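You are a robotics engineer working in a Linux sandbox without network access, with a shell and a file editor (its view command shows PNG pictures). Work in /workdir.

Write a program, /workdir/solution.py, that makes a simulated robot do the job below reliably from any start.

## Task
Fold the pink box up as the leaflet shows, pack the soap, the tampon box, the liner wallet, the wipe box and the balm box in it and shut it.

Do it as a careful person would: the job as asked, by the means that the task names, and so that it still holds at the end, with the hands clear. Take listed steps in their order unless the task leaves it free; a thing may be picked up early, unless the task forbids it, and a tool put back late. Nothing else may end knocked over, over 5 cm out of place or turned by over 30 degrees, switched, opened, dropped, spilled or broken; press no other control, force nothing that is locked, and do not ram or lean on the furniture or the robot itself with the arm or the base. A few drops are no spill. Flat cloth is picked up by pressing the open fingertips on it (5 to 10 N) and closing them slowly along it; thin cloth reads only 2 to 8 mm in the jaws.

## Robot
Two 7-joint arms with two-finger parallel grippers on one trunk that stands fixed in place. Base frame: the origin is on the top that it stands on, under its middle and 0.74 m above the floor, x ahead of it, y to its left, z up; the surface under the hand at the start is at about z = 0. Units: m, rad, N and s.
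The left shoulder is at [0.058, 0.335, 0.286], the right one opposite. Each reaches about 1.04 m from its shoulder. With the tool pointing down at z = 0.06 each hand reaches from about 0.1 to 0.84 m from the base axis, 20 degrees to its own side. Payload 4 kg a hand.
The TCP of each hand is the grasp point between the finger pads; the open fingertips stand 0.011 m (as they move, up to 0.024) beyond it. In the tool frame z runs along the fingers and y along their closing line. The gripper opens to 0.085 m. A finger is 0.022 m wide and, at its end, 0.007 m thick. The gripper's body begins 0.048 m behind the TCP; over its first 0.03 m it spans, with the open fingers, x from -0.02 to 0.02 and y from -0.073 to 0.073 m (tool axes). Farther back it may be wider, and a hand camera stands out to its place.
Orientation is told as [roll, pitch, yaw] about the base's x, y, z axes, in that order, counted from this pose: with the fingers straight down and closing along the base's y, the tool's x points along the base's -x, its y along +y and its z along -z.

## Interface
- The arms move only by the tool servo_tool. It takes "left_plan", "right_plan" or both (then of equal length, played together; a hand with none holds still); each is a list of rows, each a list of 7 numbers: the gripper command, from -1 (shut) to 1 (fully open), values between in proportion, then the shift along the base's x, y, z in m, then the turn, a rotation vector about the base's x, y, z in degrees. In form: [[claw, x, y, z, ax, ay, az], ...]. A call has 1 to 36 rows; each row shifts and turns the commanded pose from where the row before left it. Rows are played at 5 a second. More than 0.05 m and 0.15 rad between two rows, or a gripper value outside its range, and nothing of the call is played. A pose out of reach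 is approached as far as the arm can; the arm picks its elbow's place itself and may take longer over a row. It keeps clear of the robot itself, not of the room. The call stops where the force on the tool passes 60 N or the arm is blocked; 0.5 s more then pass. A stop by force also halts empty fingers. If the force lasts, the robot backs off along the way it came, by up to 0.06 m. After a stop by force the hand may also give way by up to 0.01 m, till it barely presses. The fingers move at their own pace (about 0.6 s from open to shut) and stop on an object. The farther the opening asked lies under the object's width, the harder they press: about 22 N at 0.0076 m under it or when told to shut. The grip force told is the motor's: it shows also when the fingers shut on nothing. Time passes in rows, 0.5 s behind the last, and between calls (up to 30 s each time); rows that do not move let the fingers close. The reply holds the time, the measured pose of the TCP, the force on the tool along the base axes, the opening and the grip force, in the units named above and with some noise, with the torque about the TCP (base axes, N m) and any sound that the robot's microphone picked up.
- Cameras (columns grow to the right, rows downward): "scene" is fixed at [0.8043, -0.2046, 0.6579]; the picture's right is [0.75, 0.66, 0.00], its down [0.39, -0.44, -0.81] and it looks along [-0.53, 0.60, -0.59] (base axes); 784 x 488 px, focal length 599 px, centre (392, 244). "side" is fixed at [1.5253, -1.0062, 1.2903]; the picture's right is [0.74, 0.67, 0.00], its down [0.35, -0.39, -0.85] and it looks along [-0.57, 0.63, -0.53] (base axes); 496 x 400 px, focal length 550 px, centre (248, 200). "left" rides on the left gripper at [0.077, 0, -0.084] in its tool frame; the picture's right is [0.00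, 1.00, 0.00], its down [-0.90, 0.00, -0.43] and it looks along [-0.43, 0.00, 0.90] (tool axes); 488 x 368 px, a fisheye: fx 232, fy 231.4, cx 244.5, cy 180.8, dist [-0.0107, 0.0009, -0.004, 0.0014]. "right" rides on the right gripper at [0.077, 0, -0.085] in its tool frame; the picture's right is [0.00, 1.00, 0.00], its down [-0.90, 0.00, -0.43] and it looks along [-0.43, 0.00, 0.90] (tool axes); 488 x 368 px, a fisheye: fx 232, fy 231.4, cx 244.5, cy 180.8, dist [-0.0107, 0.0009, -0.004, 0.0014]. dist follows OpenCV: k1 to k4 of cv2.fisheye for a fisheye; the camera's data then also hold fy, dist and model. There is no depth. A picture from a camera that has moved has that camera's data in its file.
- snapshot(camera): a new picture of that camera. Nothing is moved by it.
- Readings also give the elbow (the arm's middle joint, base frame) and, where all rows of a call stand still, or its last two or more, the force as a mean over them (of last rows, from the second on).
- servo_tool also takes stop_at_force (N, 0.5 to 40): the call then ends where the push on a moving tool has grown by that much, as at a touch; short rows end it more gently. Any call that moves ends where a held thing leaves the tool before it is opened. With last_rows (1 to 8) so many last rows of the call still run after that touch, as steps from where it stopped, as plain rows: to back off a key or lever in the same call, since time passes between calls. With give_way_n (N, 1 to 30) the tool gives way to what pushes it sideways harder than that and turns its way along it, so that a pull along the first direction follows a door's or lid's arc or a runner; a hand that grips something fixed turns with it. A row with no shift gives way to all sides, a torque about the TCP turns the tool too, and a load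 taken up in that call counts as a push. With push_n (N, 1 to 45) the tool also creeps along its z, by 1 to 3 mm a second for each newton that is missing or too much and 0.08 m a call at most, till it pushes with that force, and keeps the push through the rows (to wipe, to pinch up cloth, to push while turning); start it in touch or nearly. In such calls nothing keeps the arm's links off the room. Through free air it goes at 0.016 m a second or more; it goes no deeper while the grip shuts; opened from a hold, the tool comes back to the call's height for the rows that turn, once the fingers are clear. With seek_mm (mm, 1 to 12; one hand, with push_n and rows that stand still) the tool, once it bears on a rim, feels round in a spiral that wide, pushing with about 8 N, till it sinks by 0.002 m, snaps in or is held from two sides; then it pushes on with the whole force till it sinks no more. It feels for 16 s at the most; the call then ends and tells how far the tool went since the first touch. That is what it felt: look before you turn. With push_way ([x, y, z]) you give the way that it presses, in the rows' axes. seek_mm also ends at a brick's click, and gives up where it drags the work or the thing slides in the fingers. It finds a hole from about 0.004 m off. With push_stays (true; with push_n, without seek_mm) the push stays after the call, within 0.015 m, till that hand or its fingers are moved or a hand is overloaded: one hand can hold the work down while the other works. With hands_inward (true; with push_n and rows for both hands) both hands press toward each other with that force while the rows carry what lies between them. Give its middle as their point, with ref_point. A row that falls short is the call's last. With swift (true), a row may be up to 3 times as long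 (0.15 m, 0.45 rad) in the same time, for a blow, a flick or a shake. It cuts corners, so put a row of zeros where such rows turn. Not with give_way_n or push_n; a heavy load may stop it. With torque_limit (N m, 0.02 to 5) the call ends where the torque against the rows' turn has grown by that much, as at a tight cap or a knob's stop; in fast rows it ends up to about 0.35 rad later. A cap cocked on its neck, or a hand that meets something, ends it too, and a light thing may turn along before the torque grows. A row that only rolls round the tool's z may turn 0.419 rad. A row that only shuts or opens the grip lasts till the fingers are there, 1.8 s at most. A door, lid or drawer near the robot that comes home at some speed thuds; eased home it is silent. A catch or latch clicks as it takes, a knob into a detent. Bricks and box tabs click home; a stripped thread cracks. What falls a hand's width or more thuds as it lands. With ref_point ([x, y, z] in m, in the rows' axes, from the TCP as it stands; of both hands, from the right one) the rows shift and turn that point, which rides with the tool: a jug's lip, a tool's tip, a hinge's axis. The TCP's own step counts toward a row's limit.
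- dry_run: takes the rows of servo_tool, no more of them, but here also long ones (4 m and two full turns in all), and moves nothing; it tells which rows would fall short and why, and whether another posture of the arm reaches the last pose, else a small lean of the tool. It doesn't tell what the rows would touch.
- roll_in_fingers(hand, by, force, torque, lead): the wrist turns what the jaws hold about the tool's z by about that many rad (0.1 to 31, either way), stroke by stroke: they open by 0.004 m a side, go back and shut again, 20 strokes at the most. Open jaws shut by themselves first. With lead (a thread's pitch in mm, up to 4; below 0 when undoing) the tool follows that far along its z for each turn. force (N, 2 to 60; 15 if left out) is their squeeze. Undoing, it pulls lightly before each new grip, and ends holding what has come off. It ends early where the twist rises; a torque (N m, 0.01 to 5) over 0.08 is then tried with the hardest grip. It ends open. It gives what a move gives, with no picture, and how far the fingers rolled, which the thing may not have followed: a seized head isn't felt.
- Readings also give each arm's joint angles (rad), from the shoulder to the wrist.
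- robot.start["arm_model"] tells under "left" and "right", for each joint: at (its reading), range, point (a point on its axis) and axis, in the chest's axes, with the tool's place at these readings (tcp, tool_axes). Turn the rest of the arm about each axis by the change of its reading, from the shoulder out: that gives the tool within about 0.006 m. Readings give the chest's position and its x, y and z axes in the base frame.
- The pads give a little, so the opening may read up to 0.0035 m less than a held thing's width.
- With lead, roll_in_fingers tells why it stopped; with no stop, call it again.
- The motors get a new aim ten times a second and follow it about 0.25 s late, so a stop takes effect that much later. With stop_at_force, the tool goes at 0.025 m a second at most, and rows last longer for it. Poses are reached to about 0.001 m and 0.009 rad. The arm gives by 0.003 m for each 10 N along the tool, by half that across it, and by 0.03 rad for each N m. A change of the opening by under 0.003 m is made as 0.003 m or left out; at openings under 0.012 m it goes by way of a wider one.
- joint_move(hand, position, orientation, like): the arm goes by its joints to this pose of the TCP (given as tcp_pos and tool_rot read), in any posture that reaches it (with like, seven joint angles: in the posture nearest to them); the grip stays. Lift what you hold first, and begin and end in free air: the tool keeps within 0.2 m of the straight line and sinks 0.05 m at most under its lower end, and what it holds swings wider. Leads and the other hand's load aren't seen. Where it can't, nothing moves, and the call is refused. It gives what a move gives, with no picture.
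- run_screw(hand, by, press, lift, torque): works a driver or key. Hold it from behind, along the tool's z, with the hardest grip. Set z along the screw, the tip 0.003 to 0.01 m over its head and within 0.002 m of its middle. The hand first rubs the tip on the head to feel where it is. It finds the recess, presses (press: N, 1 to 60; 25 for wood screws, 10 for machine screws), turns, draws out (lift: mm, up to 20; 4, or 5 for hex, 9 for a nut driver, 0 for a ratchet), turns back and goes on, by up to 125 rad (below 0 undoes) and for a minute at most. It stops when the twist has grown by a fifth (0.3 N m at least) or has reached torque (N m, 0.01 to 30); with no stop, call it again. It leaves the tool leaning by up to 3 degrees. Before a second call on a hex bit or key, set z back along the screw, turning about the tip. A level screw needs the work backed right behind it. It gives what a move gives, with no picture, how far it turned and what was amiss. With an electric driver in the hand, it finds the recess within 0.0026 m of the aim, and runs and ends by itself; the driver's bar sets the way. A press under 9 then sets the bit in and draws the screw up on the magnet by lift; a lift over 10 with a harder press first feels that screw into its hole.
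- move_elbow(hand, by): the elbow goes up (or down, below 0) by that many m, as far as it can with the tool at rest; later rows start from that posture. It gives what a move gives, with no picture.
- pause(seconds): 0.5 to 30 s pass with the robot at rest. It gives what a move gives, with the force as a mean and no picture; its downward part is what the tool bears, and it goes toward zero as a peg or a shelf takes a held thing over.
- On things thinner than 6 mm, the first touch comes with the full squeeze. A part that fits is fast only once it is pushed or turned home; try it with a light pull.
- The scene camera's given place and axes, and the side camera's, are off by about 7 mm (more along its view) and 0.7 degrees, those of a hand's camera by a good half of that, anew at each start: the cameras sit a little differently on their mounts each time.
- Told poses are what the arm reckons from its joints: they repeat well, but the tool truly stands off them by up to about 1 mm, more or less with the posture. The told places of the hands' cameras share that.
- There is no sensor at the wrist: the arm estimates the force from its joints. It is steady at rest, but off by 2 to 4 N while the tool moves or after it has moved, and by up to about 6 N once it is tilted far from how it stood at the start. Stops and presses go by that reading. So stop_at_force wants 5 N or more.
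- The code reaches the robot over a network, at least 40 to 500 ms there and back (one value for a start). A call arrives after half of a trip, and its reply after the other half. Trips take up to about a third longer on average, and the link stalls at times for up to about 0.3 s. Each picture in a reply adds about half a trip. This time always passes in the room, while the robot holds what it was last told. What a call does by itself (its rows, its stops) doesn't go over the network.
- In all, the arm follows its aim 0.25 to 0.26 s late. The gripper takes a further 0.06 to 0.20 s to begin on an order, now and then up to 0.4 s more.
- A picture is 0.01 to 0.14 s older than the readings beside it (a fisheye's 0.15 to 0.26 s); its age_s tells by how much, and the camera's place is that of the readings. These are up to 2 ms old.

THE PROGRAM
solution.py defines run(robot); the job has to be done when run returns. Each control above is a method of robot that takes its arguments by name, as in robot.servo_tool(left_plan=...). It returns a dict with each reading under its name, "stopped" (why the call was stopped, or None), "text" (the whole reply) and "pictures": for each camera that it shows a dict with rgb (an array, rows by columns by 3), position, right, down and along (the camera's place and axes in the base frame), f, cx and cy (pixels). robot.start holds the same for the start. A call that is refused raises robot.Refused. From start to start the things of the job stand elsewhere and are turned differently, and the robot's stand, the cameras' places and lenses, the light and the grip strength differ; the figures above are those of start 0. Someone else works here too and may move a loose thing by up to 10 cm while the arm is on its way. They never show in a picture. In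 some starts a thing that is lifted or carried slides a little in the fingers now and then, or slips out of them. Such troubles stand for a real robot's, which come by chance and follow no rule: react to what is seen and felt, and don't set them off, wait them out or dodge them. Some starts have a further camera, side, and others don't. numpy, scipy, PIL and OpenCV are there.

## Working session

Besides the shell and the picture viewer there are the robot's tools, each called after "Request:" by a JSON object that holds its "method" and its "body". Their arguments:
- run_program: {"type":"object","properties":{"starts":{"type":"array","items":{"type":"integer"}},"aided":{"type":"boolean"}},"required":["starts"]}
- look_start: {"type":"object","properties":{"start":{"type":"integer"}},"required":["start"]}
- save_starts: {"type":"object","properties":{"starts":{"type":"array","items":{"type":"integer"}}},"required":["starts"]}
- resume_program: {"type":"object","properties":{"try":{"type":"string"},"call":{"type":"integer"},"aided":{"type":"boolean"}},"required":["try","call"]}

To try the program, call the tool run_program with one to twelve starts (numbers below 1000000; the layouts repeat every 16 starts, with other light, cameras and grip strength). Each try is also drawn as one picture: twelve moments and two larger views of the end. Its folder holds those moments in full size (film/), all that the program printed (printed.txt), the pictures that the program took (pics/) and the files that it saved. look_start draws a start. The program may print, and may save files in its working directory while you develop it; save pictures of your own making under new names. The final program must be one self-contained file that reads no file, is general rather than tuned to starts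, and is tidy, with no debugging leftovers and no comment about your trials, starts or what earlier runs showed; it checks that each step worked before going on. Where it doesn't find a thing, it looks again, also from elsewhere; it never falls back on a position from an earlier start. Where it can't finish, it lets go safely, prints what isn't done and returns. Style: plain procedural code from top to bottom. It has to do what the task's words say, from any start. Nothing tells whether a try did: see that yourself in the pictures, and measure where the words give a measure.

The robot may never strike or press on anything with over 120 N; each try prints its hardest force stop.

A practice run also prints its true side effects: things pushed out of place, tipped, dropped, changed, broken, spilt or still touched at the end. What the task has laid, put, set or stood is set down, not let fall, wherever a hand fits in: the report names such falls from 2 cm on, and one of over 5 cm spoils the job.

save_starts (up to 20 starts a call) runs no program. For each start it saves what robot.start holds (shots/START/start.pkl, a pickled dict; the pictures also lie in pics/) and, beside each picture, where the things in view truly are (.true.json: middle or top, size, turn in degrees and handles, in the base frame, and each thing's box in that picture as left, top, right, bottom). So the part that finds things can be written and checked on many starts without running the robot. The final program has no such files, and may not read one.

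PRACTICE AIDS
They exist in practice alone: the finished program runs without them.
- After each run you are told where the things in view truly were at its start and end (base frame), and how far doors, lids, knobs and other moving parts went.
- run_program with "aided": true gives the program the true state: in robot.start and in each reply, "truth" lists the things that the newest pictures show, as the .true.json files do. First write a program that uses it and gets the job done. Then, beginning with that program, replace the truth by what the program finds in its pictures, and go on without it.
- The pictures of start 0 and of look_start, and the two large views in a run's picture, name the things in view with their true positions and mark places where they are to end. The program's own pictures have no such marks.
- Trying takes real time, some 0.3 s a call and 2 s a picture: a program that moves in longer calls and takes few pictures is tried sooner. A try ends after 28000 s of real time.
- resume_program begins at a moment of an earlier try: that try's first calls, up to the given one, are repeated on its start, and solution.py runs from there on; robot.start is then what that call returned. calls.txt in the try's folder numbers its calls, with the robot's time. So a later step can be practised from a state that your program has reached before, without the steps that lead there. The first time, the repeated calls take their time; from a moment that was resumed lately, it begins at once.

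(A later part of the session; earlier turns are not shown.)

```bash
cd /workdir && cat src/d_carton.py src/e_main.py
```

```text
# -------------------------------------------------------------- the carton

# How far ahead of the robot the box's middle lies: with the inner wall's edge
# past the table's edge, with the front wall on the table, and with the lid in reach.
X_ROLL, X_PRESS, X_LID = 385, 372, 400
TOE, HEEL = (-75.5, 0), (74, 1.5)  # the floor's front and back edge, as (Y, Z)


def behind_panel(angle, radius):
    """A point on the outer face of a raised panel, as (distance from its crease, height)."""
    return (radius * cos(angle) + 1.5 * sin(angle),
            max(0.3, 1.5 + radius * sin(angle) - 1.5 * cos(angle)))


def lift_panel(hand, finger, length):
    """Queue the raising of a panel that lies flat on the table.

    finger(d, z) is the pose with the fingers' edge at d from the crease. They
    press on the panel's edge and take it up by friction. It springs back, but
    stays high enough for them to get under it and push it upright.
    """
    press = 12
    move(hand, [finger(length + 6, -1), finger(length - press, -1)],
         [here(-hand), here(-hand) + finger(press / 4, 0) - finger(0, 0)], speed=50)
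    move(hand, [finger(*((length - press + angle / 25) * toward(angle)))
                for angle in (5.5, 11, 17, 24.5, 33.5, 43, 52, 61)], speed=60)
    move(hand, [finger(length + 5, 0.8 * length), finger(length + 5, 2)], speed=150)
    move(hand, [finger(length - 7, 2)]
         + [finger((length - 5) * cos(angle), length * sin(angle) - 11)
            for angle in range(25, 86, 10)], speed=70)


def floor_hold(hand, x, y, out):
    """Shut fingers on the box's floor, the wrist leaning forward too if the reach needs it."""
    for forward in range(0, 31, 3):
        hold = pose(hand, (x, y, 0), bearing((out, -forward)), out, -forward)
        if in_reach(hand, hold):
            break
    return hold


def side_finger(hand, distance, z):
    return pose(hand, (111.5 + distance, 0, z), edge=-1)


def side_over(hand):
    return [side_finger(hand, *behind_panel(angle, 32)) for angle in (100, 115, 130, 140, 150)]


def side_release(hand):
    path = [side_finger(hand, *behind_panel(*at)) for at in ((120, 36), (90, 38), (62, 44))]
    return path + [path[-1] + 40 * UP]


def side_of(hand):
    """The name of the side that lies toward a hand."""
    return "side", hand if sin(state["box"]["yaw"]) > 0 else -hand


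def fold_side(hand):
    """Fold a side up and over, while the other hand holds the floor down."""
    side, length = side_of(hand), 45.3

    def finger(distance, z):
        return side_finger(hand, distance, z)

    for _ in range(4):
        hold = floor_hold(-hand, 25, 0, 12)
        move(hand, [finger(length + 6, 70), finger(length + 6, 8)], [hold + 70 * UP, hold + 8 * UP])
        move(-hand, hold - 7 * UP, speed=40)
        lift_panel(hand, finger, length)
        move(hand, side_over(hand), speed=70)
        move(hand, side_release(hand), [here(-hand)] * 3 + [hold + 75 * UP], speed=150)
        play()
        state["box"][side] = 70
        if look(hand, side)[0] > 50:
            return
    raise RuntimeError("a side did not come up")


def drag_box(hand, x, y, yaw):
    """Queue the move of a hand that grips the box, which brings the box to that place."""
    box, grip = state["box"], here(hand)
    turn = wrap(yaw - box["yaw"] - 45) + 45  # a half turn swings the lid round by the left
    for part in np.linspace(0, 1, 2 + int(abs(turn) / 8))[1:]:
        place = turned(grip[:2], part * turn, place_of(box)) + part * ((x, y) - place_of(box))
        move(hand, np.r_[place, grip[2], grip[3] + part * turn, turned(grip[4:6], part * turn), 0],
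             speed=110)
    box.update(x=x, y=y, yaw=yaw)


def box_is_at(x):
    box = state["box"]
    return abs(box["x"] - x) < 8 and abs(box["y"]) < 12 and abs(wrap(box["yaw"] - 90)) < 4


def holds_card(hand, thickness):
    return abs(gap(hand) - thickness) < 1.4 + thickness / 6


def bring_box():
    """Take the carton by its raised side to between the arms, with its lid toward the robot."""
    hand = RIGHT
    side = side_of(hand)
    for _ in range(4):
        box = state["box"]
        angle = np.clip(box[side], 55, 85)
        above, grip = (pose(hand, (111.5 + up * cos(angle), 20, 1.5 + up * sin(angle)), FRONT,
                            90 - angle, opening=40) for up in (75, 15))
        move(hand, above, (380, 470, 150, 90, 0, 0, 0) if hand == RIGHT else rest_pose(RIGHT))
        move(hand, grip, speed=120)
        move(hand, [here(hand, opening=0)] * 3, speed=60)
        if play() and holds_card(hand, 3):
            turn = wrap(90 - box["yaw"], 180)
            drag_box(hand, X_ROLL, 0.6 * box["y"], box["yaw"] + 0.4 * turn)
            drag_box(hand, X_ROLL, 0, box["yaw"] + 0.6 * turn)
            drag_box(hand, X_ROLL, 0, 90)
            play()
        move(hand, [here(hand, opening=30)] * 2, speed=100)
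        move(hand, here(hand) - np.r_[60 * tool_axes(*here(hand)[3:6])[:, 2], 0, 0, 0, 0])
        flat = LEFT if side_of(RIGHT) == side else RIGHT
        look(flat, side)
        if box_is_at(X_ROLL):
            return flat
        hand = -flat
    raise RuntimeError("the box could not be brought between the arms")


def fold_sides():
    """Steps 1 and 2: both sides up, and held over till their creases have set."""
    look(RIGHT)
    fold_side(RIGHT)
    fold_side(bring_box())
    for _ in range(3):
        move_both(lambda h: [side_finger(h, 43, 85), side_finger(h, 40, 32)])
        move_both(lambda h: [side_finger(h, *behind_panel(a, 33)) for a in (60, 80)] + side_over(h),
                  speed=70)
        if play():
            wait(20)
            move_both(side_release, speed=100)
        state["box"].update({("side", s): 85 for s in HANDS})
        if min(look(LEFT, ("side", LEFT), ("side", RIGHT))) > 76:
            return
    raise RuntimeError("the sides do not stay up")


def sweep_ears(hand):
    """Sweep the two ears of a side in, and on against that side so that they stay in."""
    hold = floor_hold(-hand, 50, 0, 15)
    for end in (1, -1):
        arc = [pose(hand, (111.5 - radius * sin(angle), end * (70.8 + radius * cos(angle)), 7))
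               for angle, radius in ((-45, 47), (-25, 38), (0, 37), (25, 38), (50, 38), (75, 38),
                                     (100, 38), (125, 38))]
        if end > 0:
            move(hand, [arc[0] + 60 * UP, arc[0]], [hold + 70 * UP, hold + 8 * UP], speed=200)
            move(-hand, hold - 6 * UP, speed=40)
        else:
            move(hand, [arc[0] + 53 * UP, arc[0]], speed=200)
        move(hand, arc[1:] + [pose(hand, (x, end * 36, 7)) for x in (90, 94, 94)], speed=100)
        move(hand, [pose(hand, (88, end * 34, 20)), pose(hand, (88, end * 30, 60))], speed=200)
    upright = ((140, 60), (140, 33), (121, 33), (121, 33), (140, 40), (140, 75))
    move(hand, [pose(hand, (x, 0, z)) for x, z in upright],
         [here(-hand)] * 5 + [hold + 75 * UP], speed=200)
    play()


def fold_ears():
    """Step 3: the four ears in."""
    for hand in HANDS:
        ears = ("front ear", hand), ("back ear", hand)
        for _ in range(3):
            sweep_ears(hand)
            state["box"].update(dict.fromkeys(ears, 89))
            if min(look(hand, ("side", hand), *ears)) > 65:
                break
        else:
            raise RuntimeError("the ears do not stay in")


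def on_inner_wall(front, curl, radius):
    """(Y, Z) of a point on the inner wall, which is curled by `curl` from the front wall."""
    point = (45 * toward(front) + 7 * toward(front + min(0.8 * curl, 95))
             + radius * toward(front + curl) + 1.5 * toward(front + curl - 90))
    return np.array([-74 - point[0], 1.5 + point[1]])


def roll_front():
    """Raise the front wall, roll it over the ears and pin the inner wall's edge on the floor."""
    def finger(point, edge=1, back=0):
        return pose(RIGHT, (50, *point), FRONT, back=back, edge=-edge)

    hold = floor_hold(LEFT, 65, 35, 15)
    move(RIGHT, [finger((-179, 80)), finger((-179, 8))], [hold + 80 * UP, hold + 8 * UP])
    move(RIGHT, finger((-179, -12)), hold - 8 * UP, speed=50)
    move(RIGHT, finger((-161.5, -12)), speed=50)
    for front, curl, under in ((2, 3, 8), (4, 6, 8), (9, 12, 7), (16, 18, 6), (26, 20, 5),
                               (38, 20, 4), (50, 20, 3), (62, 20, 3)):
        move(RIGHT, finger(on_inner_wall(front, curl, 43.5) + (under, -12)), speed=60 + front)
    move(RIGHT, [finger(on_inner_wall(*at)) for at in ((76, 22, 31), (89, 28, 32))], speed=100)
    for front, curl, radius, edge, back in (
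            (89, 45, 32, 1, 5), (89, 60, 32, 1, 10), (89, 75, 32, 1, 15), (85, 90, 32, 1, 20),
            (85, 104, 32, 1, 26), (85, 118, 32, 1, 32), (87, 130, 34, 1, 32),
            (90, 150, 21, -1, 30), (90, 160, 28, -1, 25)):
        move(RIGHT, finger(on_inner_wall(front, curl, radius), edge, back), speed=40)
    move(RIGHT, [finger((-52, 12), -1, 17), finger((-47, 6), -1, 9), finger((-46, -2), -1, 2)],
         speed=40)
    return play()


def wall_jaws(hand, outer, opening, z=7):
    """Jaws across the front wall, with the outer pad at that Y."""
    return pose(hand, (58, outer + opening / 2, z), out=8, opening=opening)


def pinch_front(hand, leave=None):
    """Squeeze the inner wall against the front wall; the other hand leaves in between."""
    move(hand, [here(hand, z=max(65, here(hand)[2])), wall_jaws(hand, -90, 64, 65)])
    move(hand, wall_jaws(hand, -90, 64), speed=120)
    move(hand, [wall_jaws(hand, -77, 50)] + [wall_jaws(hand, -76, 33)] * 2, speed=60)
    if leave is not None:
        move(-hand, leave)
    move(hand, [wall_jaws(hand, -74, 20)] + [wall_jaws(hand, -70.5, 0)] * 4, speed=60)
    return play() and holds_card(hand, 9.5)


def seat_tabs():
    """Press on the wall's top, which drives the tabs into their slots."""
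    move_both(lambda h: [pose(h, (60, -71, z), out=12) for z in (75, 53)])
    move_both(lambda h: pose(h, (60, -71, 40), out=12), speed=40)
    play()


def fold_front():
    """Steps 4 and 5: the front wall up, rolled over and locked."""
    state["heard"] = ""
    for attempt in range(3):
        rolled = roll_front()
        away = [pose(RIGHT, (50, -28, 12), FRONT), pose(RIGHT, (60, -20, 70), FRONT, out=8)]
        shut = rolled and pinch_front(LEFT, away)
        if rolled and not shut and gap(LEFT) > 12:
            shut = pinch_front(RIGHT)
            move(RIGHT, [here(RIGHT, opening=36)] * 3 + [here(RIGHT, z=70, opening=36)])
        if shut:
            drag_box(LEFT, X_PRESS, 0, 90)
        move(LEFT, [here(LEFT, opening=36)] * 3, speed=60)
        rise(75)
        if shut:
            seat_tabs()
        state["box"].update({"front wall": 90, "wall top": 90, "inner wall": 90})
        state["box"].update({("side", s): 90 for s in HANDS})
        if look(LEFT, "front wall")[0] > 78 and "click" in state["heard"]:
            return
        break
    raise RuntimeError("the front wall did not lock")


def pitched(hand, point, pitch, out=0, opening=0):
    """Jaws across Y: the hand leans outward, and is then pitched toward the lid."""
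    heading, lean = heading_and_lean(rotation(-pitch, 0, 0) @ tool_axes(0, out, 0))
    return pose(hand, point, heading, *lean, opening=opening)


def tray_grip(tilt, opening=0, above=0):
    """The left hand on the front wall of the tray, tipped onto its toe (or heel, below 0)."""
    point = turned((-70.5, 12 + above), tilt, TOE if tilt > 0 else HEEL)
    return pitched(LEFT, (30, *point), -tilt, 10, opening)


def flap_grip(tilt, angle, radius=190, opening=0):
    """The right hand on the straight flap, with the back wall at that angle to the tray."""
    point = turned(HEEL, tilt, TOE) + radius * toward(tilt + angle)
    return pitched(RIGHT, (35, *point), max(90 - tilt - angle, -12), 0, opening)


def fold_back():
    """Step 6 and the flap of step 7. It ends with the right hand holding the lid down.

    The tray is tipped back to start the crease, and forward to offer the flap
    to the right hand. That raises the back wall, and lays the lid down again
    with the flap upright.
    """
    for _ in range(3):
        move(LEFT, tray_grip(0, 30, 58), pose(RIGHT, (200, 40, 250), opening=80))
        move(LEFT, [tray_grip(0, 30)] + [tray_grip(0)] * 4, speed=120)
        if play() and holds_card(LEFT, 9.5):
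            drag_box(LEFT, X_LID, 0, 90)
            move(LEFT, [tray_grip(tilt) - 2 * UP for tilt in range(-8, -49, -8)])
            move(LEFT, [tray_grip(tilt) for tilt in (*range(-40, 1, 8), *np.arange(7.5, 46, 7.5))])
            over = flap_grip(45, 15, 250, 80)
            move(RIGHT, [over - (0, 120, 0, 0, 0, 0, 0), over])
            move(RIGHT, [flap_grip(45, 15, opening=80)] + [flap_grip(45, 15)] * 3)
            if play() and holds_card(RIGHT, 3):
                break
            move(RIGHT, [here(RIGHT, opening=80), over, over - (0, 160, 0, 0, 0, 0, 0)])
            move(LEFT, [tray_grip(tilt) for tilt in range(40, -1, -8)])
        move(LEFT, [here(LEFT, opening=30)] * 3)
        state["box"]["back wall"] = 13
        look(LEFT, "back wall", y=30)
    else:
        raise RuntimeError("the lid could not be taken by its flap")
    path = np.linspace((45, 15), (0, 93), 10)[1:]
    move(LEFT, [tray_grip(tilt) for tilt, _ in path], [flap_grip(*at, 191) for at in path])
    move(RIGHT, [flap_grip(0, angle, 191) for angle in (100, 108)])
    move(RIGHT, [pose(RIGHT, (35, 74 + 184 * cos(angle), 7.5 + 184 * sin(angle)))
                 for angle in range(90, -1, -10)])
    move(RIGHT, here(RIGHT) - 9 * UP, speed=40)
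    move(LEFT, [tray_grip(tilt) for tilt in (-8, -16, -22)] + [tray_grip(-22, 50)] * 3
         + [tray_grip(-22, 50, 60)], speed=150)
    if not (play() and holds_card(RIGHT, 3)):
        raise RuntimeError("the lid slipped from the fingers")
    state["box"].update({"floor": 17, "back wall": 0, "flap": 90})


def look_at_wing(hand):
    """Look at the lid while the other hand holds it down; gives the wing's angle."""
    wing = "wing", hand
    state["box"].setdefault(wing, 0)
    for z in (150, 190):
        move(hand, [here(hand, z=max(75, here(hand)[2])), pose(hand, (95, 130, z), opening=OPEN)])
        if locate(picture(hand), ("floor", "flap", wing)):
            return state["box"][wing]
    raise RuntimeError("the lid is not to be seen where it is held")


def fold_wing(hand):
    """Fold a wing right over onto the lid, from where it springs back to just past upright."""
    length = 36.8

    def finger(distance, z):
        return pose(hand, (107.1 + distance, 215, z + 1.2), back=-12, edge=-1)

    look_at_wing(hand)
    for _ in range(4):
        move(hand, [finger(length + 6, 75), finger(length + 6, 8)])
        lift_panel(hand, finger, length)
        move(hand, [finger(*behind_panel(angle, 25)) for angle in (100, 115, 130, 145, 160)]
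             + [finger(-25, 1)] * 8, speed=70)
        move(hand, [finger(*behind_panel(130, 28)), finger(*behind_panel(95, 30)), finger(8, 32)],
             speed=150)
        play()
        state["box"]["wing", hand] = 95
        if look_at_wing(hand) > 72:
            return
    raise RuntimeError("a wing of the lid did not come up")


def fold_wings():
    """The rest of step 7: each hand folds its wing while the other holds the lid down."""
    fold_wing(LEFT)
    hold = pose(LEFT, (55, 205, 0), out=6)
    move(LEFT, [hold + 75 * UP, hold + 10 * UP])
    move(LEFT, hold - 7 * UP, speed=40)
    move(RIGHT, [here(RIGHT, z=8)] + [here(RIGHT, z=8, opening=40)] * 2)
    state["box"]["flap"] = 52
    fold_wing(RIGHT)
    move(LEFT, hold + 75 * UP, speed=80)


def on_lid(rise_angle, radius, off):
    """(Y, Z) of a point `off` the outer face of the lid, which stands open by rise_angle."""
    return np.array([74, 46.5]) + turned((-radius, 1.5 + off), -rise_angle)


def lid_finger(point, back=0):
    return pose(RIGHT, (0, *point), FRONT, back=back, edge=1)


def lid_press(angle, radius, off=0):
    back = min(36, 0.8 * (90 - angle))
    return lid_finger(on_lid(angle, radius, off + 22 * max(0, sin(back - angle))), back)


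def behind_lid(*angles):
    """The right fingers under the lid's far end, as it swings up about the floor's back edge."""
    return [lid_finger((74 + 184 * cos(angle), 184 * sin(angle) - 26 + angle / 8))
            for angle in angles]


def front_finger(y, z, forward=8, opening=0):
    return pose(LEFT, (0, y, z), FRONT, back=-forward, opening=opening, edge=-1)


def centre_box():
    """Draw the box by its front wall to where that wall stands on the table."""
    def jaws(z, opening):
        return pitched(LEFT, (55, -70.5, z), 0, 10, opening)

    move(LEFT, [jaws(130, 28), jaws(60, 28)])
    move(LEFT, [jaws(14, 28)] + [jaws(14, 0)] * 4, speed=120)
    if play() and holds_card(LEFT, 9.5):
        drag_box(LEFT, X_PRESS, 0, 90)
    move(LEFT, [here(LEFT)] * 2 + [here(LEFT, opening=28)] * 3 + [here(LEFT, z=70, opening=28)])


def swing_lid(rise_angle):
    """The left hand presses on the front wall, and the right one pushes the lid up and over."""
    if rise_angle > 130:
        path = [lid_finger((284, 2)), lid_finger((264, 4))] + behind_lid(*range(20, 91, 10))
    else:
        path = behind_lid(*np.linspace(min(160 - rise_angle, 70), 90, 6))
    hold, before = (pose(LEFT, (15, *point), FRONT, 6, -28, edge=1)
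                    for point in ((-71, 48), (-100, 60)))
    move(LEFT, [pose(LEFT, (150, -100, 90), -40), before],
         [here(RIGHT, z=max(150, path[0][2] + 100)), path[0] + 110 * UP, path[0]])
    if rise_angle > 38:
        move(LEFT, hold + 8 * UP)
        move(LEFT, [hold - 11 * UP] * 2, speed=50)
        if not play() or reading(LEFT, "ft_force")[2] < 12:
            move(LEFT, [hold + 8 * UP, before], path[0] + 110 * UP)
            return False
    move(RIGHT, path[1:], speed=170)
    move(RIGHT, [lid_press(angle, 124, -1) for angle in (80, 70, 60, 50, 38, 38)], speed=150)
    move(LEFT, [here(LEFT, z=max(here(LEFT)[2], hold[2] + 4)), before, front_finger(-108, 56, 0)])
    return play()


def tuck_lid():
    """Bring the lid down, and guide its flap inside the front wall.

    The left hand bends the flap in once by its edge, then presses on its face
    and goes down with it till it is behind the wall.
    """
    move(RIGHT, [lid_press(28, 123, -1), lid_press(26, 60, -1)] + [lid_press(17, 60, -2)] * 2)
    move(LEFT, front_finger(-88, 56, 0), speed=100)
    move(LEFT, [front_finger(-47, 58)] * 4, lid_press(19, 60, -2), speed=60)
    move(LEFT, front_finger(-94, 56), lid_press(17, 60, -2), speed=120)
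    move(LEFT, [front_finger(-100, 85), front_finger(-81, 85)])
    for y, z, angle in ((-79, 67, 17), (-67, 67, 15.5), (-49, 67, 14), (-51, 53, 6), (-57, 55, -1)):
        move(LEFT, [front_finger(y, z)] * 3, lid_press(angle, 60, -2), speed=40)
    move(LEFT, [front_finger(-82, 56, 14), front_finger(-80, 90, 14), front_finger(-38, 90, 14)])
    move(LEFT, [front_finger(-38, 51.5, 14)] * 3, lid_press(3, 60), speed=60)
    move(LEFT, [front_finger(-40, 64, 14), front_finger(-125, 70, 14)])
    move(RIGHT, [lid_press(45, 70, 5), lid_press(90, 80, 30)] + behind_lid(45),
         pose(LEFT, (90, -130, 80), -40))
    play()


def lid_rise():
    """By what angle the lid stands open, as the two hands see it from the sides."""
    for attempt in range(3):
        move_both(lambda h: [pose(h, (190, to_box(here(h)[:2])[1], 130), -45),
                             pose(h, (170, 10, 150 + 30 * attempt), opening=OPEN)])
        views = [picture(hand) for hand in HANDS]
        shapes = [{"back wall": back, "lid": lid, "flap": 90 if lid == 90 else 52}
                  for back in (14, 35, 50, 65, 78, 89) for lid in range(0, back + 12, 10)]
        box = state["box"]
        for _ in range(2):
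            box = fit(views, best_of(views, box, shapes), {**PLACE, "back wall": 5, "lid": 8})
        if box["match"] > 0.85:
            state["box"] = box
            return 180 - box["back wall"] - box["lid"]
        state["box"] = rough_place(views, box, 25, box["yaw"] + np.arange(-48, 49, 6))
    raise RuntimeError("the box is not to be seen in the shape that it should have")


def shut_lid():
    """Step 8: the lid shut, with its wings and flap inside the walls."""
    for _ in range(8):
        angle = lid_rise()
        if angle < 5:
            return
        if angle > 70 and not box_is_at(X_PRESS):
            centre_box()
        elif swing_lid(angle):
            tuck_lid()
    raise RuntimeError("the lid does not stay shut")


# ----------------------------------------------------------------- the job

STEPS = [("finding the box and the things", find_everything),
         ("clearing the work area", clear_work_area),
         ("folding the sides", fold_sides),
         ("folding the ears", fold_ears),
         ("folding the front wall", fold_front),
         ("folding the back wall and the flap", fold_back),
         ("folding the wings", fold_wings),
         ("packing the things", pack_things),
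         ("shutting the lid", shut_lid)]


def wake_up(robot):
    start = robot.start
    state.clear()
    state.update(robot=robot, reply=start, heard="", queue=[], aim={}, pose={}, shoulder={})
    for hand in HANDS:
        shoulder = np.array(start["arm_model"][NAME[hand]]["point"][1])
        state["shoulder"][hand] = 1000 * (shoulder + start["chest position"])
        adopt_measured(hand, min(OPEN, gap(hand)))


def let_go():
    """Open the fingers where they are, and take the hands up."""
    play()
    move_both(lambda h: [here(h, opening=min(OPEN, gap(h) + 20))] * 3)
    rise(160)
    play()


def run(robot):
    wake_up(robot)
    for number, (_, step) in enumerate(STEPS):
        try:
            step()
        except (RuntimeError, robot.Refused) as trouble:
            let_go()
            print("Stopped: %s." % trouble)
            print("Not done: %s." % ", ".join(title for title, _ in STEPS[number:]))
            return
    let_go()
    print("The box is folded, packed and shut.")
```

```bash
cd /workdir && cat src/c_things.py
```

```text
# ----------------------------------------------------------------- looking

def survey():
    """Pictures of the whole table from both hands, from three sides."""
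    views = []
    rise(130)
    for left, right in (((340, 520, 250, 90), (330, 130, 250, 90)),
                        ((340, 480, 250, 0), (290, 150, 190, 0)),
                        ((340, 370, 190, -90), (330, -50, 250, -90))):
        move(LEFT, left + (0, 0, OPEN), right + (0, 0, OPEN))
        views += [snapshot(hand) for hand in HANDS]
    return views


def find_everything():
    """Find the flat carton and the things, and calibrate the hands' cameras on the carton."""
    views = [dict(state["robot"].start["pictures"][NAME[hand]], hand=hand) for hand in HANDS]
    for _ in range(3):
        views += survey()
        state["mount"] = {hand: np.zeros(6) for hand in HANDS}
        state["grey"] = {hand: table_grey([view for view in views if view["hand"] == hand])
                         for hand in HANDS}
        views = [segment(view) for view in views]
        blank = rough_place(views, {"name": "box"}, 3, range(-90, 270, 6))
        state["box"] = fit(views, blank, PLACE, calibrate=True)
        state["things"] = {name: find_thing(views, name) for name in SIZE}
        if state["box"]["match"] > 0.85 and all(state["things"].values()):
            return
        views = []
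    raise RuntimeError("the flat box and the five things were not all found")


def rest_pose(hand):
    """Beside the box, out of the other hand's way."""
    x, y = place_of(state["box"])
    return np.array([max(x, 350), y + 220 * hand, 150, 90 * hand, 0, 0, here(hand)[6]])


def locate(view, folds):
    """Update the box's place and the angles of the named creases; False if it is not there."""
    box = fit([view], state["box"], PLACE)
    for name in folds:
        box = best_of([view], box, [{}] + [{name: angle} for angle in range(0, 101, 10)])
    box = fit([view], box, {**PLACE, **dict.fromkeys(folds, 8)})
    if box["match"] > 0.85:
        state["box"] = box
    return box["match"] > 0.85


def look(hand, *folds, y=0):
    """Look at the box from above, and measure the angles of the named creases."""
    for attempt in range(3):
        rise(75)
        move(hand, pose(hand, (-10, y, 165 + 25 * attempt), opening=OPEN), rest_pose(-hand))
        view = picture(hand)
        if locate(view, folds):
            return [state["box"][name] for name in folds]
        views = [segment(view) for view in survey()] if attempt else [view]
        yaws = state["box"]["yaw"] + np.arange(-48, 49, 6)
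        state["box"] = rough_place(views, state["box"], 10, yaws)
    raise RuntimeError("the box is not to be seen in the shape that it should have")


# -------------------------------------------------------------- the things

# For each thing, its place in the box and the offset at which it comes down.
SLOT = {"soap": ((-8, -23), (0, 0)), "tampon box": ((-71, -16), (-5, 0)),
        "liner wallet": ((45, 31), (0, 7)), "wipe box": ((-30, 35), (-3, 7)),
        "balm box": ((63, -23), (5, 0))}

# Places beside the work area, where things are put out of the way.
SIDINGS = {RIGHT: [(365, -325), (410, -250), (315, -250), (315, -325), (410, -325)],
           LEFT: [(370, 480), (370, 400), (370, 570)]}
WORK_HALF_WIDTH = 205


def hand_for(thing):
    return LEFT if thing["y"] > 150 else RIGHT


def footprint(thing):
    corners = dense([(-1, -1), (1, -1), (1, 1), (-1, 1)], 0.25) * thing["size"][:2] / 2
    return turned(corners, thing["yaw"]) + place_of(thing)


def clearance(points, name):
    """The least distance of the points from the other things and from the box's walls."""
    blocks = [(place_of(thing), thing["yaw"], thing["size"][:2])
              for thing in state["things"].values() if thing["name"] != name]
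    if state["box"].get("front wall", 0) > 45:
        walls = [((0, -71), (226, 10))]
        walls += [((111.5 * s, 0), (3, 148)) for s in HANDS]
        walls += [((86 * s, 71), (51, 3)) for s in HANDS]
        blocks += [(to_base(middle), frame_yaw(), size) for middle, size in walls]
    return min((abs(turned(points - middle, -yaw)) - np.divide(size, 2)).max(axis=1).min()
               for middle, yaw, size in blocks)


def finger_points(grip):
    """Points around the two fingers, seen from above."""
    points = [(x, s * (grip[6] / 2 + y)) for x in (-11, 0, 11) for y in (0, 5, 10, 15)
              for s in HANDS]
    return turned(points, grip[3]) + grip[:2]


def in_reach(hand, target):
    shoulder = state["shoulder"][hand]
    wrist = target[:3] - 330 * tool_axes(*target[3:6])[:, 2] - shoulder
    return 258 < np.linalg.norm(wrist) < 700 and abs(target[3] - bearing(wrist)) < 150


def grip_pose(place, thing, heading, lean, opening):
    """Jaws around a thing at that place, with the wrist leaning along the heading."""
    z = thing["z"] + max(thing["size"][2] - 14, 3 + HALF_FINGER * sin(abs(lean)))
    return np.r_[place, z, heading, lean * toward(heading), opening]


def choose_grip(hand, thing):
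    """The best heading and lean to take a thing with, and its width across the jaws."""
    grips = []
    for quarter in range(4):
        heading = wrap(thing["yaw"] + 90 * quarter)
        width = thing["size"][1 - quarter % 2]
        for lean in range(-33, 34, 3):
            grip = grip_pose(place_of(thing), thing, heading, lean, min(OPEN, width + 16))
            if in_reach(hand, grip):
                cramped = max(0, 3 - clearance(finger_points(grip), thing["name"]))
                cost = abs(lean) + 22 * (quarter % 2) + 10 * cramped + abs(heading) / 20
                grips.append((cost, heading, lean, width))
    if not grips:
        raise RuntimeError("the %s is out of reach" % thing["name"])
    return min(grips)[1:]


def travel(hand, target, other=None):
    """Queue a straight move that is bent outward where it would pass close to the shoulder."""
    path = np.linspace(here(hand), target, 5)
    shoulder = state["shoulder"][hand][:2]
    radius = np.linalg.norm(path[:, :2] - shoulder, axis=1)
    least = np.minimum(np.linspace(radius[0], radius[-1], 5), 275)
    path[:, :2] = shoulder + (path[:, :2] - shoulder) * np.maximum(1, least / radius)[:, None]
    move(hand, path[1:] if np.any(least > radius + 1) else target, other)


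def search(name):
    """Look all over the table for a thing that is not where it was."""
    views = [segment(view) for view in survey()]
    thing = find_thing(views, name)
    if not thing:
        raise RuntimeError("the %s was not found" % name)
    state["things"][name] = thing
    move_both(rest_pose)


def approach(name):
    """Hover over a thing till it is seen to lie where it was expected; gives hand and grip."""
    for _ in range(6):
        thing = state["things"][name]
        hand = hand_for(thing)
        heading, lean, _ = choose_grip(hand, thing)
        hover = grip_pose(place_of(thing), thing, heading, lean, OPEN)
        hover[:3] -= 85 * tool_axes(*hover[3:6])[:, 2]
        rise(90)
        if np.linalg.norm(here(-hand)[:2] - hover[:2]) < 300:
            move(-hand, [370, thing["y"] - 320 * hand, 150, -90 * hand, 0, 0, OPEN])
        travel(hand, hover)
        views = [picture(hand)]
        seen = find_thing(views, name)
        if not seen or seen["match"] < 0.85:
            move(hand, hover + np.r_[-50 * toward(heading), 70, 0, 0, 0, 0])
            seen = find_thing(views + [picture(hand)], name)
        if not seen or seen["match"] < 0.5:
            search(name)
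            continue
        state["things"][name] = seen
        grip = choose_grip(hand, seen)
        if np.linalg.norm(place_of(seen) - place_of(thing)) < 12 and abs(grip[0] - heading) < 15:
            return hand, grip
    raise RuntimeError("the %s could not be made out" % name)


def holds(hand, width):
    return abs(gap(hand) - width + 1) < 4.5


def pick_up(hand, name, heading, lean, width):
    """Take a thing and lift it just over the others; False if it is not in the jaws."""
    thing = state["things"][name]
    around = grip_pose(place_of(thing), thing, heading, lean, min(OPEN, width + 16))
    move(hand, around + 55 * UP)
    move(hand, around, speed=90)
    if play():
        move(hand, [here(hand, opening=width - 10)] * 3)
        play()
        if holds(hand, width):
            move(hand, here(hand) + 33 * UP, speed=120)
            return play(carrying=True) and holds(hand, width)
    move(hand, [here(hand, opening=around[6])] * 3)
    return False


def put_down(hand, width, target, offset=(0, 0)):
    """Lower the held thing beside the target, slide it there and let go."""
    beside = target + np.r_[offset, 0, 0, 0, 0, 0]
    move(hand, [beside + 2 * UP, target], speed=80)
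    arrived = play(carrying=True) and holds(hand, width)
    move(hand, [here(hand, opening=width + 5)] * 3)
    move(hand, here(hand, z=90))
    return arrived


def over_walls(hand, target):
    """Queue the carrying of a thing to above the target: low, and higher only at the box."""
    path = np.linspace(here(hand), target, 13)
    high = np.all(abs(to_box(path[:, :2]) - (0, 90)) < (190, 240), axis=1)
    high &= state["box"].get("front wall", 0) > 45
    path[:, 2] = target[2] + np.where(high, 56, 33)
    steps = np.flatnonzero(high[1:] != high[:-1])
    for index in sorted({0, *steps, *(steps + 1), 12}):
        travel(hand, path[index])


def set_aside(hand, name, heading, lean, width):
    """Move a thing to a free place beside the work area, where it is easy to take."""
    thing = state["things"][name]
    options = []
    for rank, place in enumerate(SIDINGS[hand]):
        yaw = 90 * hand
        for turn in (0, -180 * hand):
            moved = {**thing, "x": place[0], "y": place[1], "z": 0, "yaw": yaw}
            facing = yaw + turn - 90 * hand * (width != thing["size"][1])
            target = grip_pose(place, moved, facing, lean, width + 16)
            if in_reach(hand, target):
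                room = clearance(np.vstack([footprint(moved), finger_points(target)]), name)
                options.append((rank + 0.5 * bool(turn) - 10 * min(room, 6), target, moved))
    if not options:
        raise RuntimeError("there is no place for the %s within reach" % name)
    _, target, moved = min(options, key=lambda option: option[0])
    target[6] = width - 10
    if pick_up(hand, name, heading, lean, width):
        over_walls(hand, target)
        if play(carrying=True) and holds(hand, width) and put_down(hand, width, target):
            state["things"][name] = moved
            return
    recover(hand, name, width)


def recover(hand, name, width):
    """After a carry that went wrong, let go and find out where the thing is."""
    if holds(hand, width):
        move(hand, here(hand, z=state["things"][name]["size"][2] - 10), speed=40)
        play()
        move(hand, [here(hand, opening=width + 8)] * 3)
    move(hand, [here(hand, z=90), here(hand, z=170, opening=OPEN)])
    seen = find_thing([picture(hand)], name)
    if seen and seen["match"] > 0.6:
        state["things"][name] = seen
    else:
        search(name)


def clear_work_area():
    """Put aside the things that lie where the box is to be folded."""
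    for _ in range(10):
        in_the_way = [thing for thing in state["things"].values()
                      if abs(footprint(thing)[:, 1]).min() < WORK_HALF_WIDTH]
        if in_the_way:
            name = min(in_the_way, key=lambda thing: thing["y"])["name"]
            hand, grip = approach(name)
            set_aside(hand, name, *grip)
            continue
        rise(90)
        move(RIGHT, (320, -110, 220, -90, 0, 0, OPEN))
        view = picture(RIGHT)
        for name in SIZE:
            seen = find_thing([view], name)
            if seen and seen["match"] > 0.75:
                state["things"][name] = seen
        if all(abs(footprint(thing)[:, 1]).min() >= WORK_HALF_WIDTH
               for thing in state["things"].values()):
            return
    raise RuntimeError("the work area could not be cleared")


def is_packed(thing):
    """Whether a thing lies flat in its own place in the box."""
    miss = to_box(place_of(thing)) - SLOT[thing["name"]][0]
    return (thing["size"] == SIZE[thing["name"]] and np.all(abs(miss) < 7)
            and abs(to_box(footprint(thing))[:, 0]).max() < 100
            and abs(wrap(thing["yaw"] - frame_yaw(), 180)) < 12)


def pack(name):
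    """Put a thing in its place in the box."""
    slot, offset = SLOT[name]
    for _ in range(7):
        hand, (heading, lean, width) = approach(name)
        thing = state["things"][name]
        if is_packed(thing):
            return
        if width != SIZE[name][1] or abs(lean) > 16 or hand != hand_for_slot(name, hand):
            set_aside(hand, name, heading, lean, width)
            continue
        target = grip_pose(to_base(slot), {**thing, "z": 3}, frame_yaw() - 90 + 90 * hand, lean,
                           width - 10)
        offset_in_base = turned(offset, frame_yaw())
        if pick_up(hand, name, heading, lean, width):
            over_walls(hand, target + np.r_[offset_in_base, 0, 0, 0, 0, 0])
            if (play(carrying=True) and holds(hand, width)
                    and put_down(hand, width, target, offset_in_base)):
                move(hand, pose(hand, (hand * slot[0] - 45, 0, 130), opening=OPEN))
                view = picture(hand)
                locate(view, ())
                state["things"][name] = find_thing([view], name) or thing
                if is_packed(state["things"][name]):
                    return
                continue
        recover(hand, name, width)
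    raise RuntimeError("the %s could not be put in its place" % name)


def hand_for_slot(name, hand):
    return hand


def pack_things():
    state["box"].update({"floor": 0, "back wall": 14, "lid": 3})
    look(RIGHT, "back wall", "flap", y=30)
    move(LEFT, (370, 330, 150, 90, 0, 0, OPEN))
    for name in SIZE:
        pack(name)
        hand = RIGHT if here(RIGHT)[1] > -150 else LEFT
        move(hand, (370, 300 * hand, 110, 90 * hand, 0, 0, OPEN))
```

```bash
cd /workdir && cat src/b_vision.py; cat dev/build.py; cat dev/lg.sh; ls runs | tail -5; nproc; free -g | head -2
```

```text
# ------------------------------------------------------------------ shapes

def dense(corners, spacing):
    """Points along a polygon's outline, anticlockwise."""
    corners = np.array(corners, float)
    if cv2.contourArea(corners.astype(np.float32), True) < 0:
        corners = corners[::-1]
    return np.vstack([np.linspace(a, b, 1 + int(np.linalg.norm(b - a) / spacing), endpoint=False)
                      for a, b in zip(corners, np.roll(corners, -1, axis=0))])


def carton_panels():
    """For each panel: the one it hangs on, a point and the axis of its crease, its outline."""
    def whole(*half):
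        return list(half) + [(-x, y) for x, y in half[::-1]]

    panels = {
        "floor": (None, (0, 74), (-1, 0), whole((111.5, -74), (111.5, 74))),
        "front wall": ("floor", (0, -74), (-1, 0), whole((113, -74), (113, -119))),
        "wall top": ("front wall", (0, -119), (-1, 0), whole((108.5, -119), (108.5, -126))),
        "inner wall": ("wall top", (0, -126), (-1, 0),
                       whole((108.5, -126), (106.5, -169.5), (78, -169.5), (78, -172.5),
                             (44, -172.5), (44, -169.5))),
        "back wall": (None, (0, 74), (1, 0), whole((113, 74), (113, 119))),
        "lid": ("back wall", (0, 119), (1, 0), whole((107.1, 119), (107.1, 257))),
        "flap": ("lid", (0, 257), (1, 0), whole((104, 257), (98, 278), (90, 294.5))),
    }
    side = np.array([(111.5, -70.8), (156.8, -70.8), (156.8, 70.8), (111.5, 70.8)])
    front_ear = np.array([(114.3, -70.8), (155, -70.8), (155, -108), (145, -129.5),
                          (114.3, -129.5)])
    back_ear = np.array([(114.3, 70.8), (155, 70.8), (155, 101), (145, 122), (114.3, 124)])
    wing = np.array([(107.1, 124), (113, 125), (119, 127.5), (125, 133), (131, 140),
                     (137, 149), (144, 163), (144, 237), (107.1, 252)])
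    for s in HANDS:
        panels["side", s] = ("floor", (111.5 * s, 0), (0, -s), side * (s, 1))
        panels["front ear", s] = (("side", s), (0, -70.8), (-1, 0), front_ear * (s, 1))
        panels["back ear", s] = (("side", s), (0, 70.8), (1, 0), back_ear * (s, 1))
        panels["wing", s] = ("lid", (107.1 * s, 0), (0, -s), wing * (s, 1))
    return {name: (parent, np.r_[point, 0], np.r_[axis, 0],
                   np.pad(dense(outline, 6), ((0, 0), (0, 1))))
            for name, (parent, point, axis, outline) in panels.items()}


PANELS = carton_panels()


def carton_faces(box):
    """Both faces of each panel; `box` holds x, y, yaw and the angles of the creases."""
    frames = {None: (rotation(0, 0, box["yaw"]), np.array([box["x"], box["y"], 1.5]))}
    faces = []
    for name, (parent, point, axis, outline) in PANELS.items():
        turn, shift = frames[parent]
        folded = turn @ rotation(*(axis * box.get(name, 0.0)))
        frames[name] = folded, shift + (turn - folded) @ point
        middle = outline @ folded.T + frames[name][1]
        faces += [middle + 1.5 * folded[:, 2], middle[::-1] - 1.5 * folded[:, 2]]
    return faces


def thing_faces(thing):
    """The six faces of a thing; it holds x, y, yaw, its size as it lies and its bottom's z."""
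    top = np.pad(dense([(-1, -1), (1, -1), (1, 1), (-1, 1)], 0.15), ((0, 0), (0, 1)),
                 constant_values=1)
    cube = [np.roll(face, k, axis=1) for face in (top, -top[::-1]) for k in range(3)]
    turn = rotation(0, 0, thing["yaw"])
    return [((face + (0, 0, 1)) * thing["size"] / 2) @ turn.T
            + (thing["x"], thing["y"], thing["z"]) for face in cube]


def faces_of(body):
    return carton_faces(body) if body["name"] == "box" else thing_faces(body)


# ------------------------------------------------------------------ vision

def camera_frame(view, mount=None):
    """Place and axes of a view's camera, corrected for how it sits on its mount."""
    mount = state["mount"][view["hand"]] if mount is None else mount
    axes = np.column_stack([view["right"], view["down"], view["along"]])
    return 1000 * np.array(view["position"]) + axes @ mount[:3], axes @ rotation(*mount[3:])


def distorted(view, angle):
    return angle * np.polyval(np.r_[np.array(view["dist"])[::-1], 1], np.minimum(angle, 1.4) ** 2)


def project(view, points, mount=None):
    place, axes = camera_frame(view, mount)
    ray = (points - place) @ axes
    radius = np.hypot(ray[:, 0], ray[:, 1]) + 1e-9
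    scale = distorted(view, np.arctan2(radius, ray[:, 2])) / radius
    return ray[:, :2] * scale[:, None] * (view["f"], view["fy"]) + (view["cx"], view["cy"])


def sample(image, pixels, outside=0):
    return ndimage.map_coordinates(image, pixels.T[::-1], cval=outside,
                                   order=int(image.dtype == np.float32))


def table_grid(z, step):
    """Points over all of the table that matters, as an array of rows along x."""
    x, y = np.meshgrid(np.arange(-40, 660, step), np.arange(-440, 840, step))
    return np.dstack([x, y, np.full(x.shape, z)]).astype(float)


def log_colours(view):
    return np.log(cv2.GaussianBlur(view["rgb"].astype(np.float32), (0, 0), 0.7) + 4)


def table_grey(views):
    """The table's colour in a camera: the commonest one that is not pink."""
    points = table_grid(0, 10).reshape(-1, 3)
    points = points[(abs(points[:, 0] - 280) < 160) & (abs(points[:, 1] - 180) < 500)]
    seen = np.vstack([np.column_stack([sample(plane, project(view, points))
                                       for plane in cv2.split(log_colours(view))])
                      for view in views])
    seen = seen[(seen[:, 1] > np.log(55)) & (seen[:, 0] - seen[:, 1] < 0.14)]
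    green = np.median(seen[:, 1])
    return (np.median(seen - seen[:, 1:2], axis=0) + green).astype(np.float32)


def segment(view):
    """Add to a view a mask for each colour, and one of what the hands or glare hide."""
    colours = log_colours(view) - state["grey"][view["hand"]]
    tint = colours[..., 0] - colours[..., 1], colours[..., 2] - colours[..., 1]
    hue, saturation, light = bearing(tint), np.hypot(*tint), colours.max(axis=2)
    view["masks"] = {}
    for name, (middle, leeway, least) in COLOUR.items():
        mask = (abs(wrap(hue - middle)) < leeway) & (saturation > least) & (light > -1)
        if name != "box":
            mask = ndimage.binary_fill_holes(mask)
        mask = cv2.morphologyEx(mask.astype(np.uint8), cv2.MORPH_OPEN, np.ones((3, 3)))
        view["masks"][name] = cv2.morphologyEx(mask, cv2.MORPH_CLOSE, np.ones((5, 5))) > 0
    plain = ~np.any(list(view["masks"].values()), axis=0)
    dark = ndimage.binary_opening(plain & (light < -0.8), np.ones((7, 7)))
    view["glare"] = ndimage.binary_opening(plain & (light > 0.5), np.ones((3, 3)))
    view["hidden"] = ndimage.binary_dilation(dark, iterations=4, border_value=1)
    return view


def snapshot(hand):
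    play()
    reply = state["robot"].snapshot(camera=NAME[hand])
    return dict(reply["pictures"][NAME[hand]], hand=hand)


def picture(hand):
    return segment(snapshot(hand))


def unseen(view, name):
    """Where a view cannot tell whether that body is there."""
    if name == "box":
        covers = np.any([view["masks"][thing] for thing in SIZE], axis=0)
    else:
        covers = view["glare"]
    return view["hidden"] | (cv2.dilate(covers.astype(np.uint8), np.ones((5, 5))) > 0)


def draw(view, faces, zoom=1):
    """The silhouette of the faces, and their outlines in pixels (None if turned away)."""
    pixels = np.split(project(view, np.vstack(faces)), np.cumsum([len(f) for f in faces])[:-1])
    outlines = [p if cv2.contourArea(p.astype(np.float32), True) < 0 else None for p in pixels]
    image = np.zeros(np.multiply(view["rgb"].shape[:2], zoom), np.uint8)
    for outline in outlines:
        if outline is not None:
            cv2.fillPoly(image, [np.round(outline * zoom * 8).astype(np.int32)], 1, shift=3)
    return image, outlines


def overlaps(views, bodies):
    """For each guess at one body, how well its silhouette covers its colour (0 to 1)."""
    name = bodies[0]["name"]
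    shapes = [faces_of(body) for body in bodies]
    both, either = np.zeros(len(bodies)), np.ones(len(bodies))
    for view in views:
        drawn = [draw(view, faces)[0] > 0 for faces in shapes]
        near = cv2.dilate(np.any(drawn, axis=0).astype(np.uint8), np.ones((31, 31))) > 0
        counts = near & ~unseen(view, name)
        mask = view["masks"][name] & counts
        both += [np.count_nonzero(image & mask) for image in drawn]
        either += [np.count_nonzero(image & counts | mask) for image in drawn]
    return both / either


def best_of(views, body, changes):
    """The body with that one of the changes which suits the views best."""
    bodies = [{**body, **change} for change in changes]
    return bodies[int(np.argmax(overlaps(views, bodies)))]


def edge_distance(view, name):
    """Signed distance from the edge of a colour, and its two slopes."""
    mask = view["masks"][name].astype(np.uint8)
    outside, inside = (cv2.distanceTransform(m, cv2.DIST_L2, cv2.DIST_MASK_PRECISE).clip(0, 999)
                       for m in (1 - mask, mask))
    distance = cv2.GaussianBlur(outside - inside + mask - np.float32(0.5), (0, 0), 1)
    return [distance, *np.gradient(distance)[::-1]]


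def match_edges(view, body, field, reach):
    """Pair the points of a body's silhouette with the seen edge.

    Gives their numbers, their outward normals and the pixels where they belong.
    """
    faces = faces_of(body)
    image, outlines = draw(view, faces, zoom=4)
    starts = np.cumsum([0] + [len(face) for face in faces])
    shown = [(start, outline) for start, outline in zip(starts, outlines) if outline is not None]
    numbers = np.concatenate([start + np.arange(len(outline)) for start, outline in shown])
    pixels = np.vstack([outline for _, outline in shown])
    along = np.vstack([np.roll(o, -1, axis=0) - np.roll(o, 1, axis=0) for _, o in shown])
    normals = along[:, ::-1] * (-1, 1) / (np.linalg.norm(along, axis=1)[:, None] + 1e-9)
    distance, *slope = (sample(plane, pixels, 999) for plane in field)
    slope = np.column_stack(slope)
    targets = pixels - distance[:, None] * slope
    blind = unseen(view, body["name"])
    good = (abs(distance) < reach) & (np.sum(slope * normals, axis=1) > 0.75)
    good &= ~sample(blind, pixels, 1) & ~sample(blind, targets, 1)
    for beyond in (0.45, 2, 4):
        good &= sample(image, 4 * (pixels + beyond * normals), 1) == 0
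    return numbers[good], normals[good], targets[good]


def fit(views, body, leeway, calibrate=False):
    """Adjust the entries of a body named in `leeway` till its outline lies on the seen one.

    With `calibrate`, the mounts of the two cameras are adjusted along with it.
    """
    keys = list(leeway)
    spread = np.r_[list(leeway.values()), 0.7, [4, 4, 4, 0.4, 0.4, 0.4] * 2 * calibrate]
    first = np.r_[[body[key] for key in keys], 0.0,
                  np.ravel([state["mount"][h] for h in HANDS if calibrate])]
    fields = [edge_distance(view, body["name"]) for view in views]

    def unpack(values):
        mounts = dict(zip(HANDS, values[-12:].reshape(2, 6))) if calibrate else state["mount"]
        return {**body, **dict(zip(keys, values))}, values[len(keys)], mounts

    def misses(values, pairs):
        guess, halo, mounts = unpack(values)
        points = np.vstack(faces_of(guess))
        return halo + np.concatenate([
            np.sum((project(view, points[numbers], mounts[view["hand"]]) - targets) * normals, 1)
            for view, (numbers, normals, targets) in zip(views, pairs)])

    values = first
    for reach in (24, 24, 16, 12, 8, 6, 4, 3, 3, 3):
        pairs = [match_edges(view, unpack(values)[0], field, reach)
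                 for view, field in zip(views, fields)]
        miss = misses(values, pairs)
        slopes = np.column_stack([(misses(values + 0.01 * step, pairs) - miss) / 0.01
                                  for step in np.diag(spread)])
        weighted = slopes.T / ((reach / 4) ** 2 + miss ** 2)
        values = values - spread * np.linalg.solve(weighted @ slopes + np.eye(len(spread)),
                                                   weighted @ miss + (values - first) / spread)
        state["mount"] = unpack(values)[2]
    body = unpack(values)[0]
    return {**body, "match": overlaps(views, [body])[0]}


def seen_from_above(views, name, grid):
    """For each grid point: 1 where the views show that colour, -1 where they show another."""
    points = grid.reshape(-1, 3)
    votes = np.array([sample(((2 * view["masks"][name] - 1) * ~unseen(view, name)).astype(np.int8),
                             project(view, points)) for view in views])
    mean = votes.sum(axis=0) / np.maximum(1, abs(votes).sum(axis=0))
    return mean.reshape(grid.shape[:2]).astype(np.float32)


def rough_place(views, body, z, yaws):
    """The body put where its footprint best covers its colour, anywhere on the table."""
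    step = 4
    grid = table_grid(z, step)
    evidence = seen_from_above(views, body["name"], grid)
    found = []
    for yaw in yaws:
        faces = faces_of({**body, "x": 0, "y": 0, "yaw": yaw})
        half = int(abs(np.vstack(faces)[:, :2]).max() / step) + 6
        footprint = np.zeros((2 * half + 1, 2 * half + 1), np.float32)
        for face in faces:
            cv2.fillPoly(footprint, [np.round(face[:, :2] / step + half).astype(np.int32)], 1)
        rim = cv2.dilate(footprint, np.ones((11, 11))) - cv2.dilate(footprint, np.ones((5, 5)))
        score = cv2.filter2D(evidence, -1, footprint / footprint.sum() - 0.7 * rim / rim.sum(),
                             borderType=cv2.BORDER_CONSTANT)
        x, y, _ = grid.reshape(-1, 3)[np.argmax(score)]
        found.append({**body, "x": x, "y": y, "yaw": yaw, "match": score.max()})
    return max(found, key=lambda guess: guess["match"])


PLACE = {"x": 20, "y": 20, "yaw": 10}


def find_thing(views, name):
    """Where and how a thing lies, or None if the views do not show it."""
    grid = table_grid(15, 4)
    patches, count = ndimage.label(seen_from_above(views, name, grid) > 0)
    areas = 16 * np.bincount(patches.ravel(), minlength=count + 2)[1:]
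    areas[areas > 14000] = 0
    if areas.max() < 350:
        return None
    x, y, _ = grid[patches == np.argmax(areas) + 1].mean(axis=0)
    on_card = np.all(abs(to_box((x, y))) < (111, 80))
    a, b, c = SIZE[name]
    found = []
    for size in dict.fromkeys([(a, b, c), (a, c, b), (b, c, a)]):
        thing = {"name": name, "x": x, "y": y, "z": 3 * on_card, "size": size}
        thing = best_of(views, thing, [{"yaw": yaw} for yaw in range(0, 180, 10)])
        for turn in (0, 90):
            found.append(fit(views, {**thing, "yaw": thing["yaw"] + turn}, PLACE))
        if max(guess["match"] for guess in found) > 0.88:
            break
    return max(found, key=lambda guess: guess["match"] + 0.04 * (guess["size"] == SIZE[name]))


#!/usr/bin/env python3
# build.py [dbg] [end=N] [from=TRY:STAGE] [extra.py]
import sys,glob,pickle
s=''.join(open(f).read() for f in sorted(glob.glob('/workdir/src/*.py')))
o=dict(a.split('=') for a in sys.argv[1:] if '=' in a)
if len(sys.argv)>1: s+=open('/workdir/dev/dbg.py').read()
if 'end' in o: s+='_END=%s\n'%o['end']
if 'from' in o:
    t,k=o['from'].split(':'); d=glob.glob('/workdir/runs/'+t+'*')[0]; b=open(d+'/stage%s.pkl'%k,'rb').read(); s+='_FROM=%s\n_RES=%r\n'%(k,b); print(d,'call',pickle.loads(b)[0])
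for a in sys.argv[1:]:
    if a.endswith('.py'): s+=open(a).read()
compile(s,'s','exec'); open('/workdir/solution.py','w').write(s)
#!/bin/bash
# last n runs' logs
for d in $(ls -d /workdir/runs/*/ | sort -V | tail -${1:-1}); do echo "== $d"; cat $d/log.txt; done
028_start14
028_start25
029_start4
030_start4
031_start4
2
               total        used        free      shared  buff/cache   available
Mem:               3           0           3           0           0           3
```

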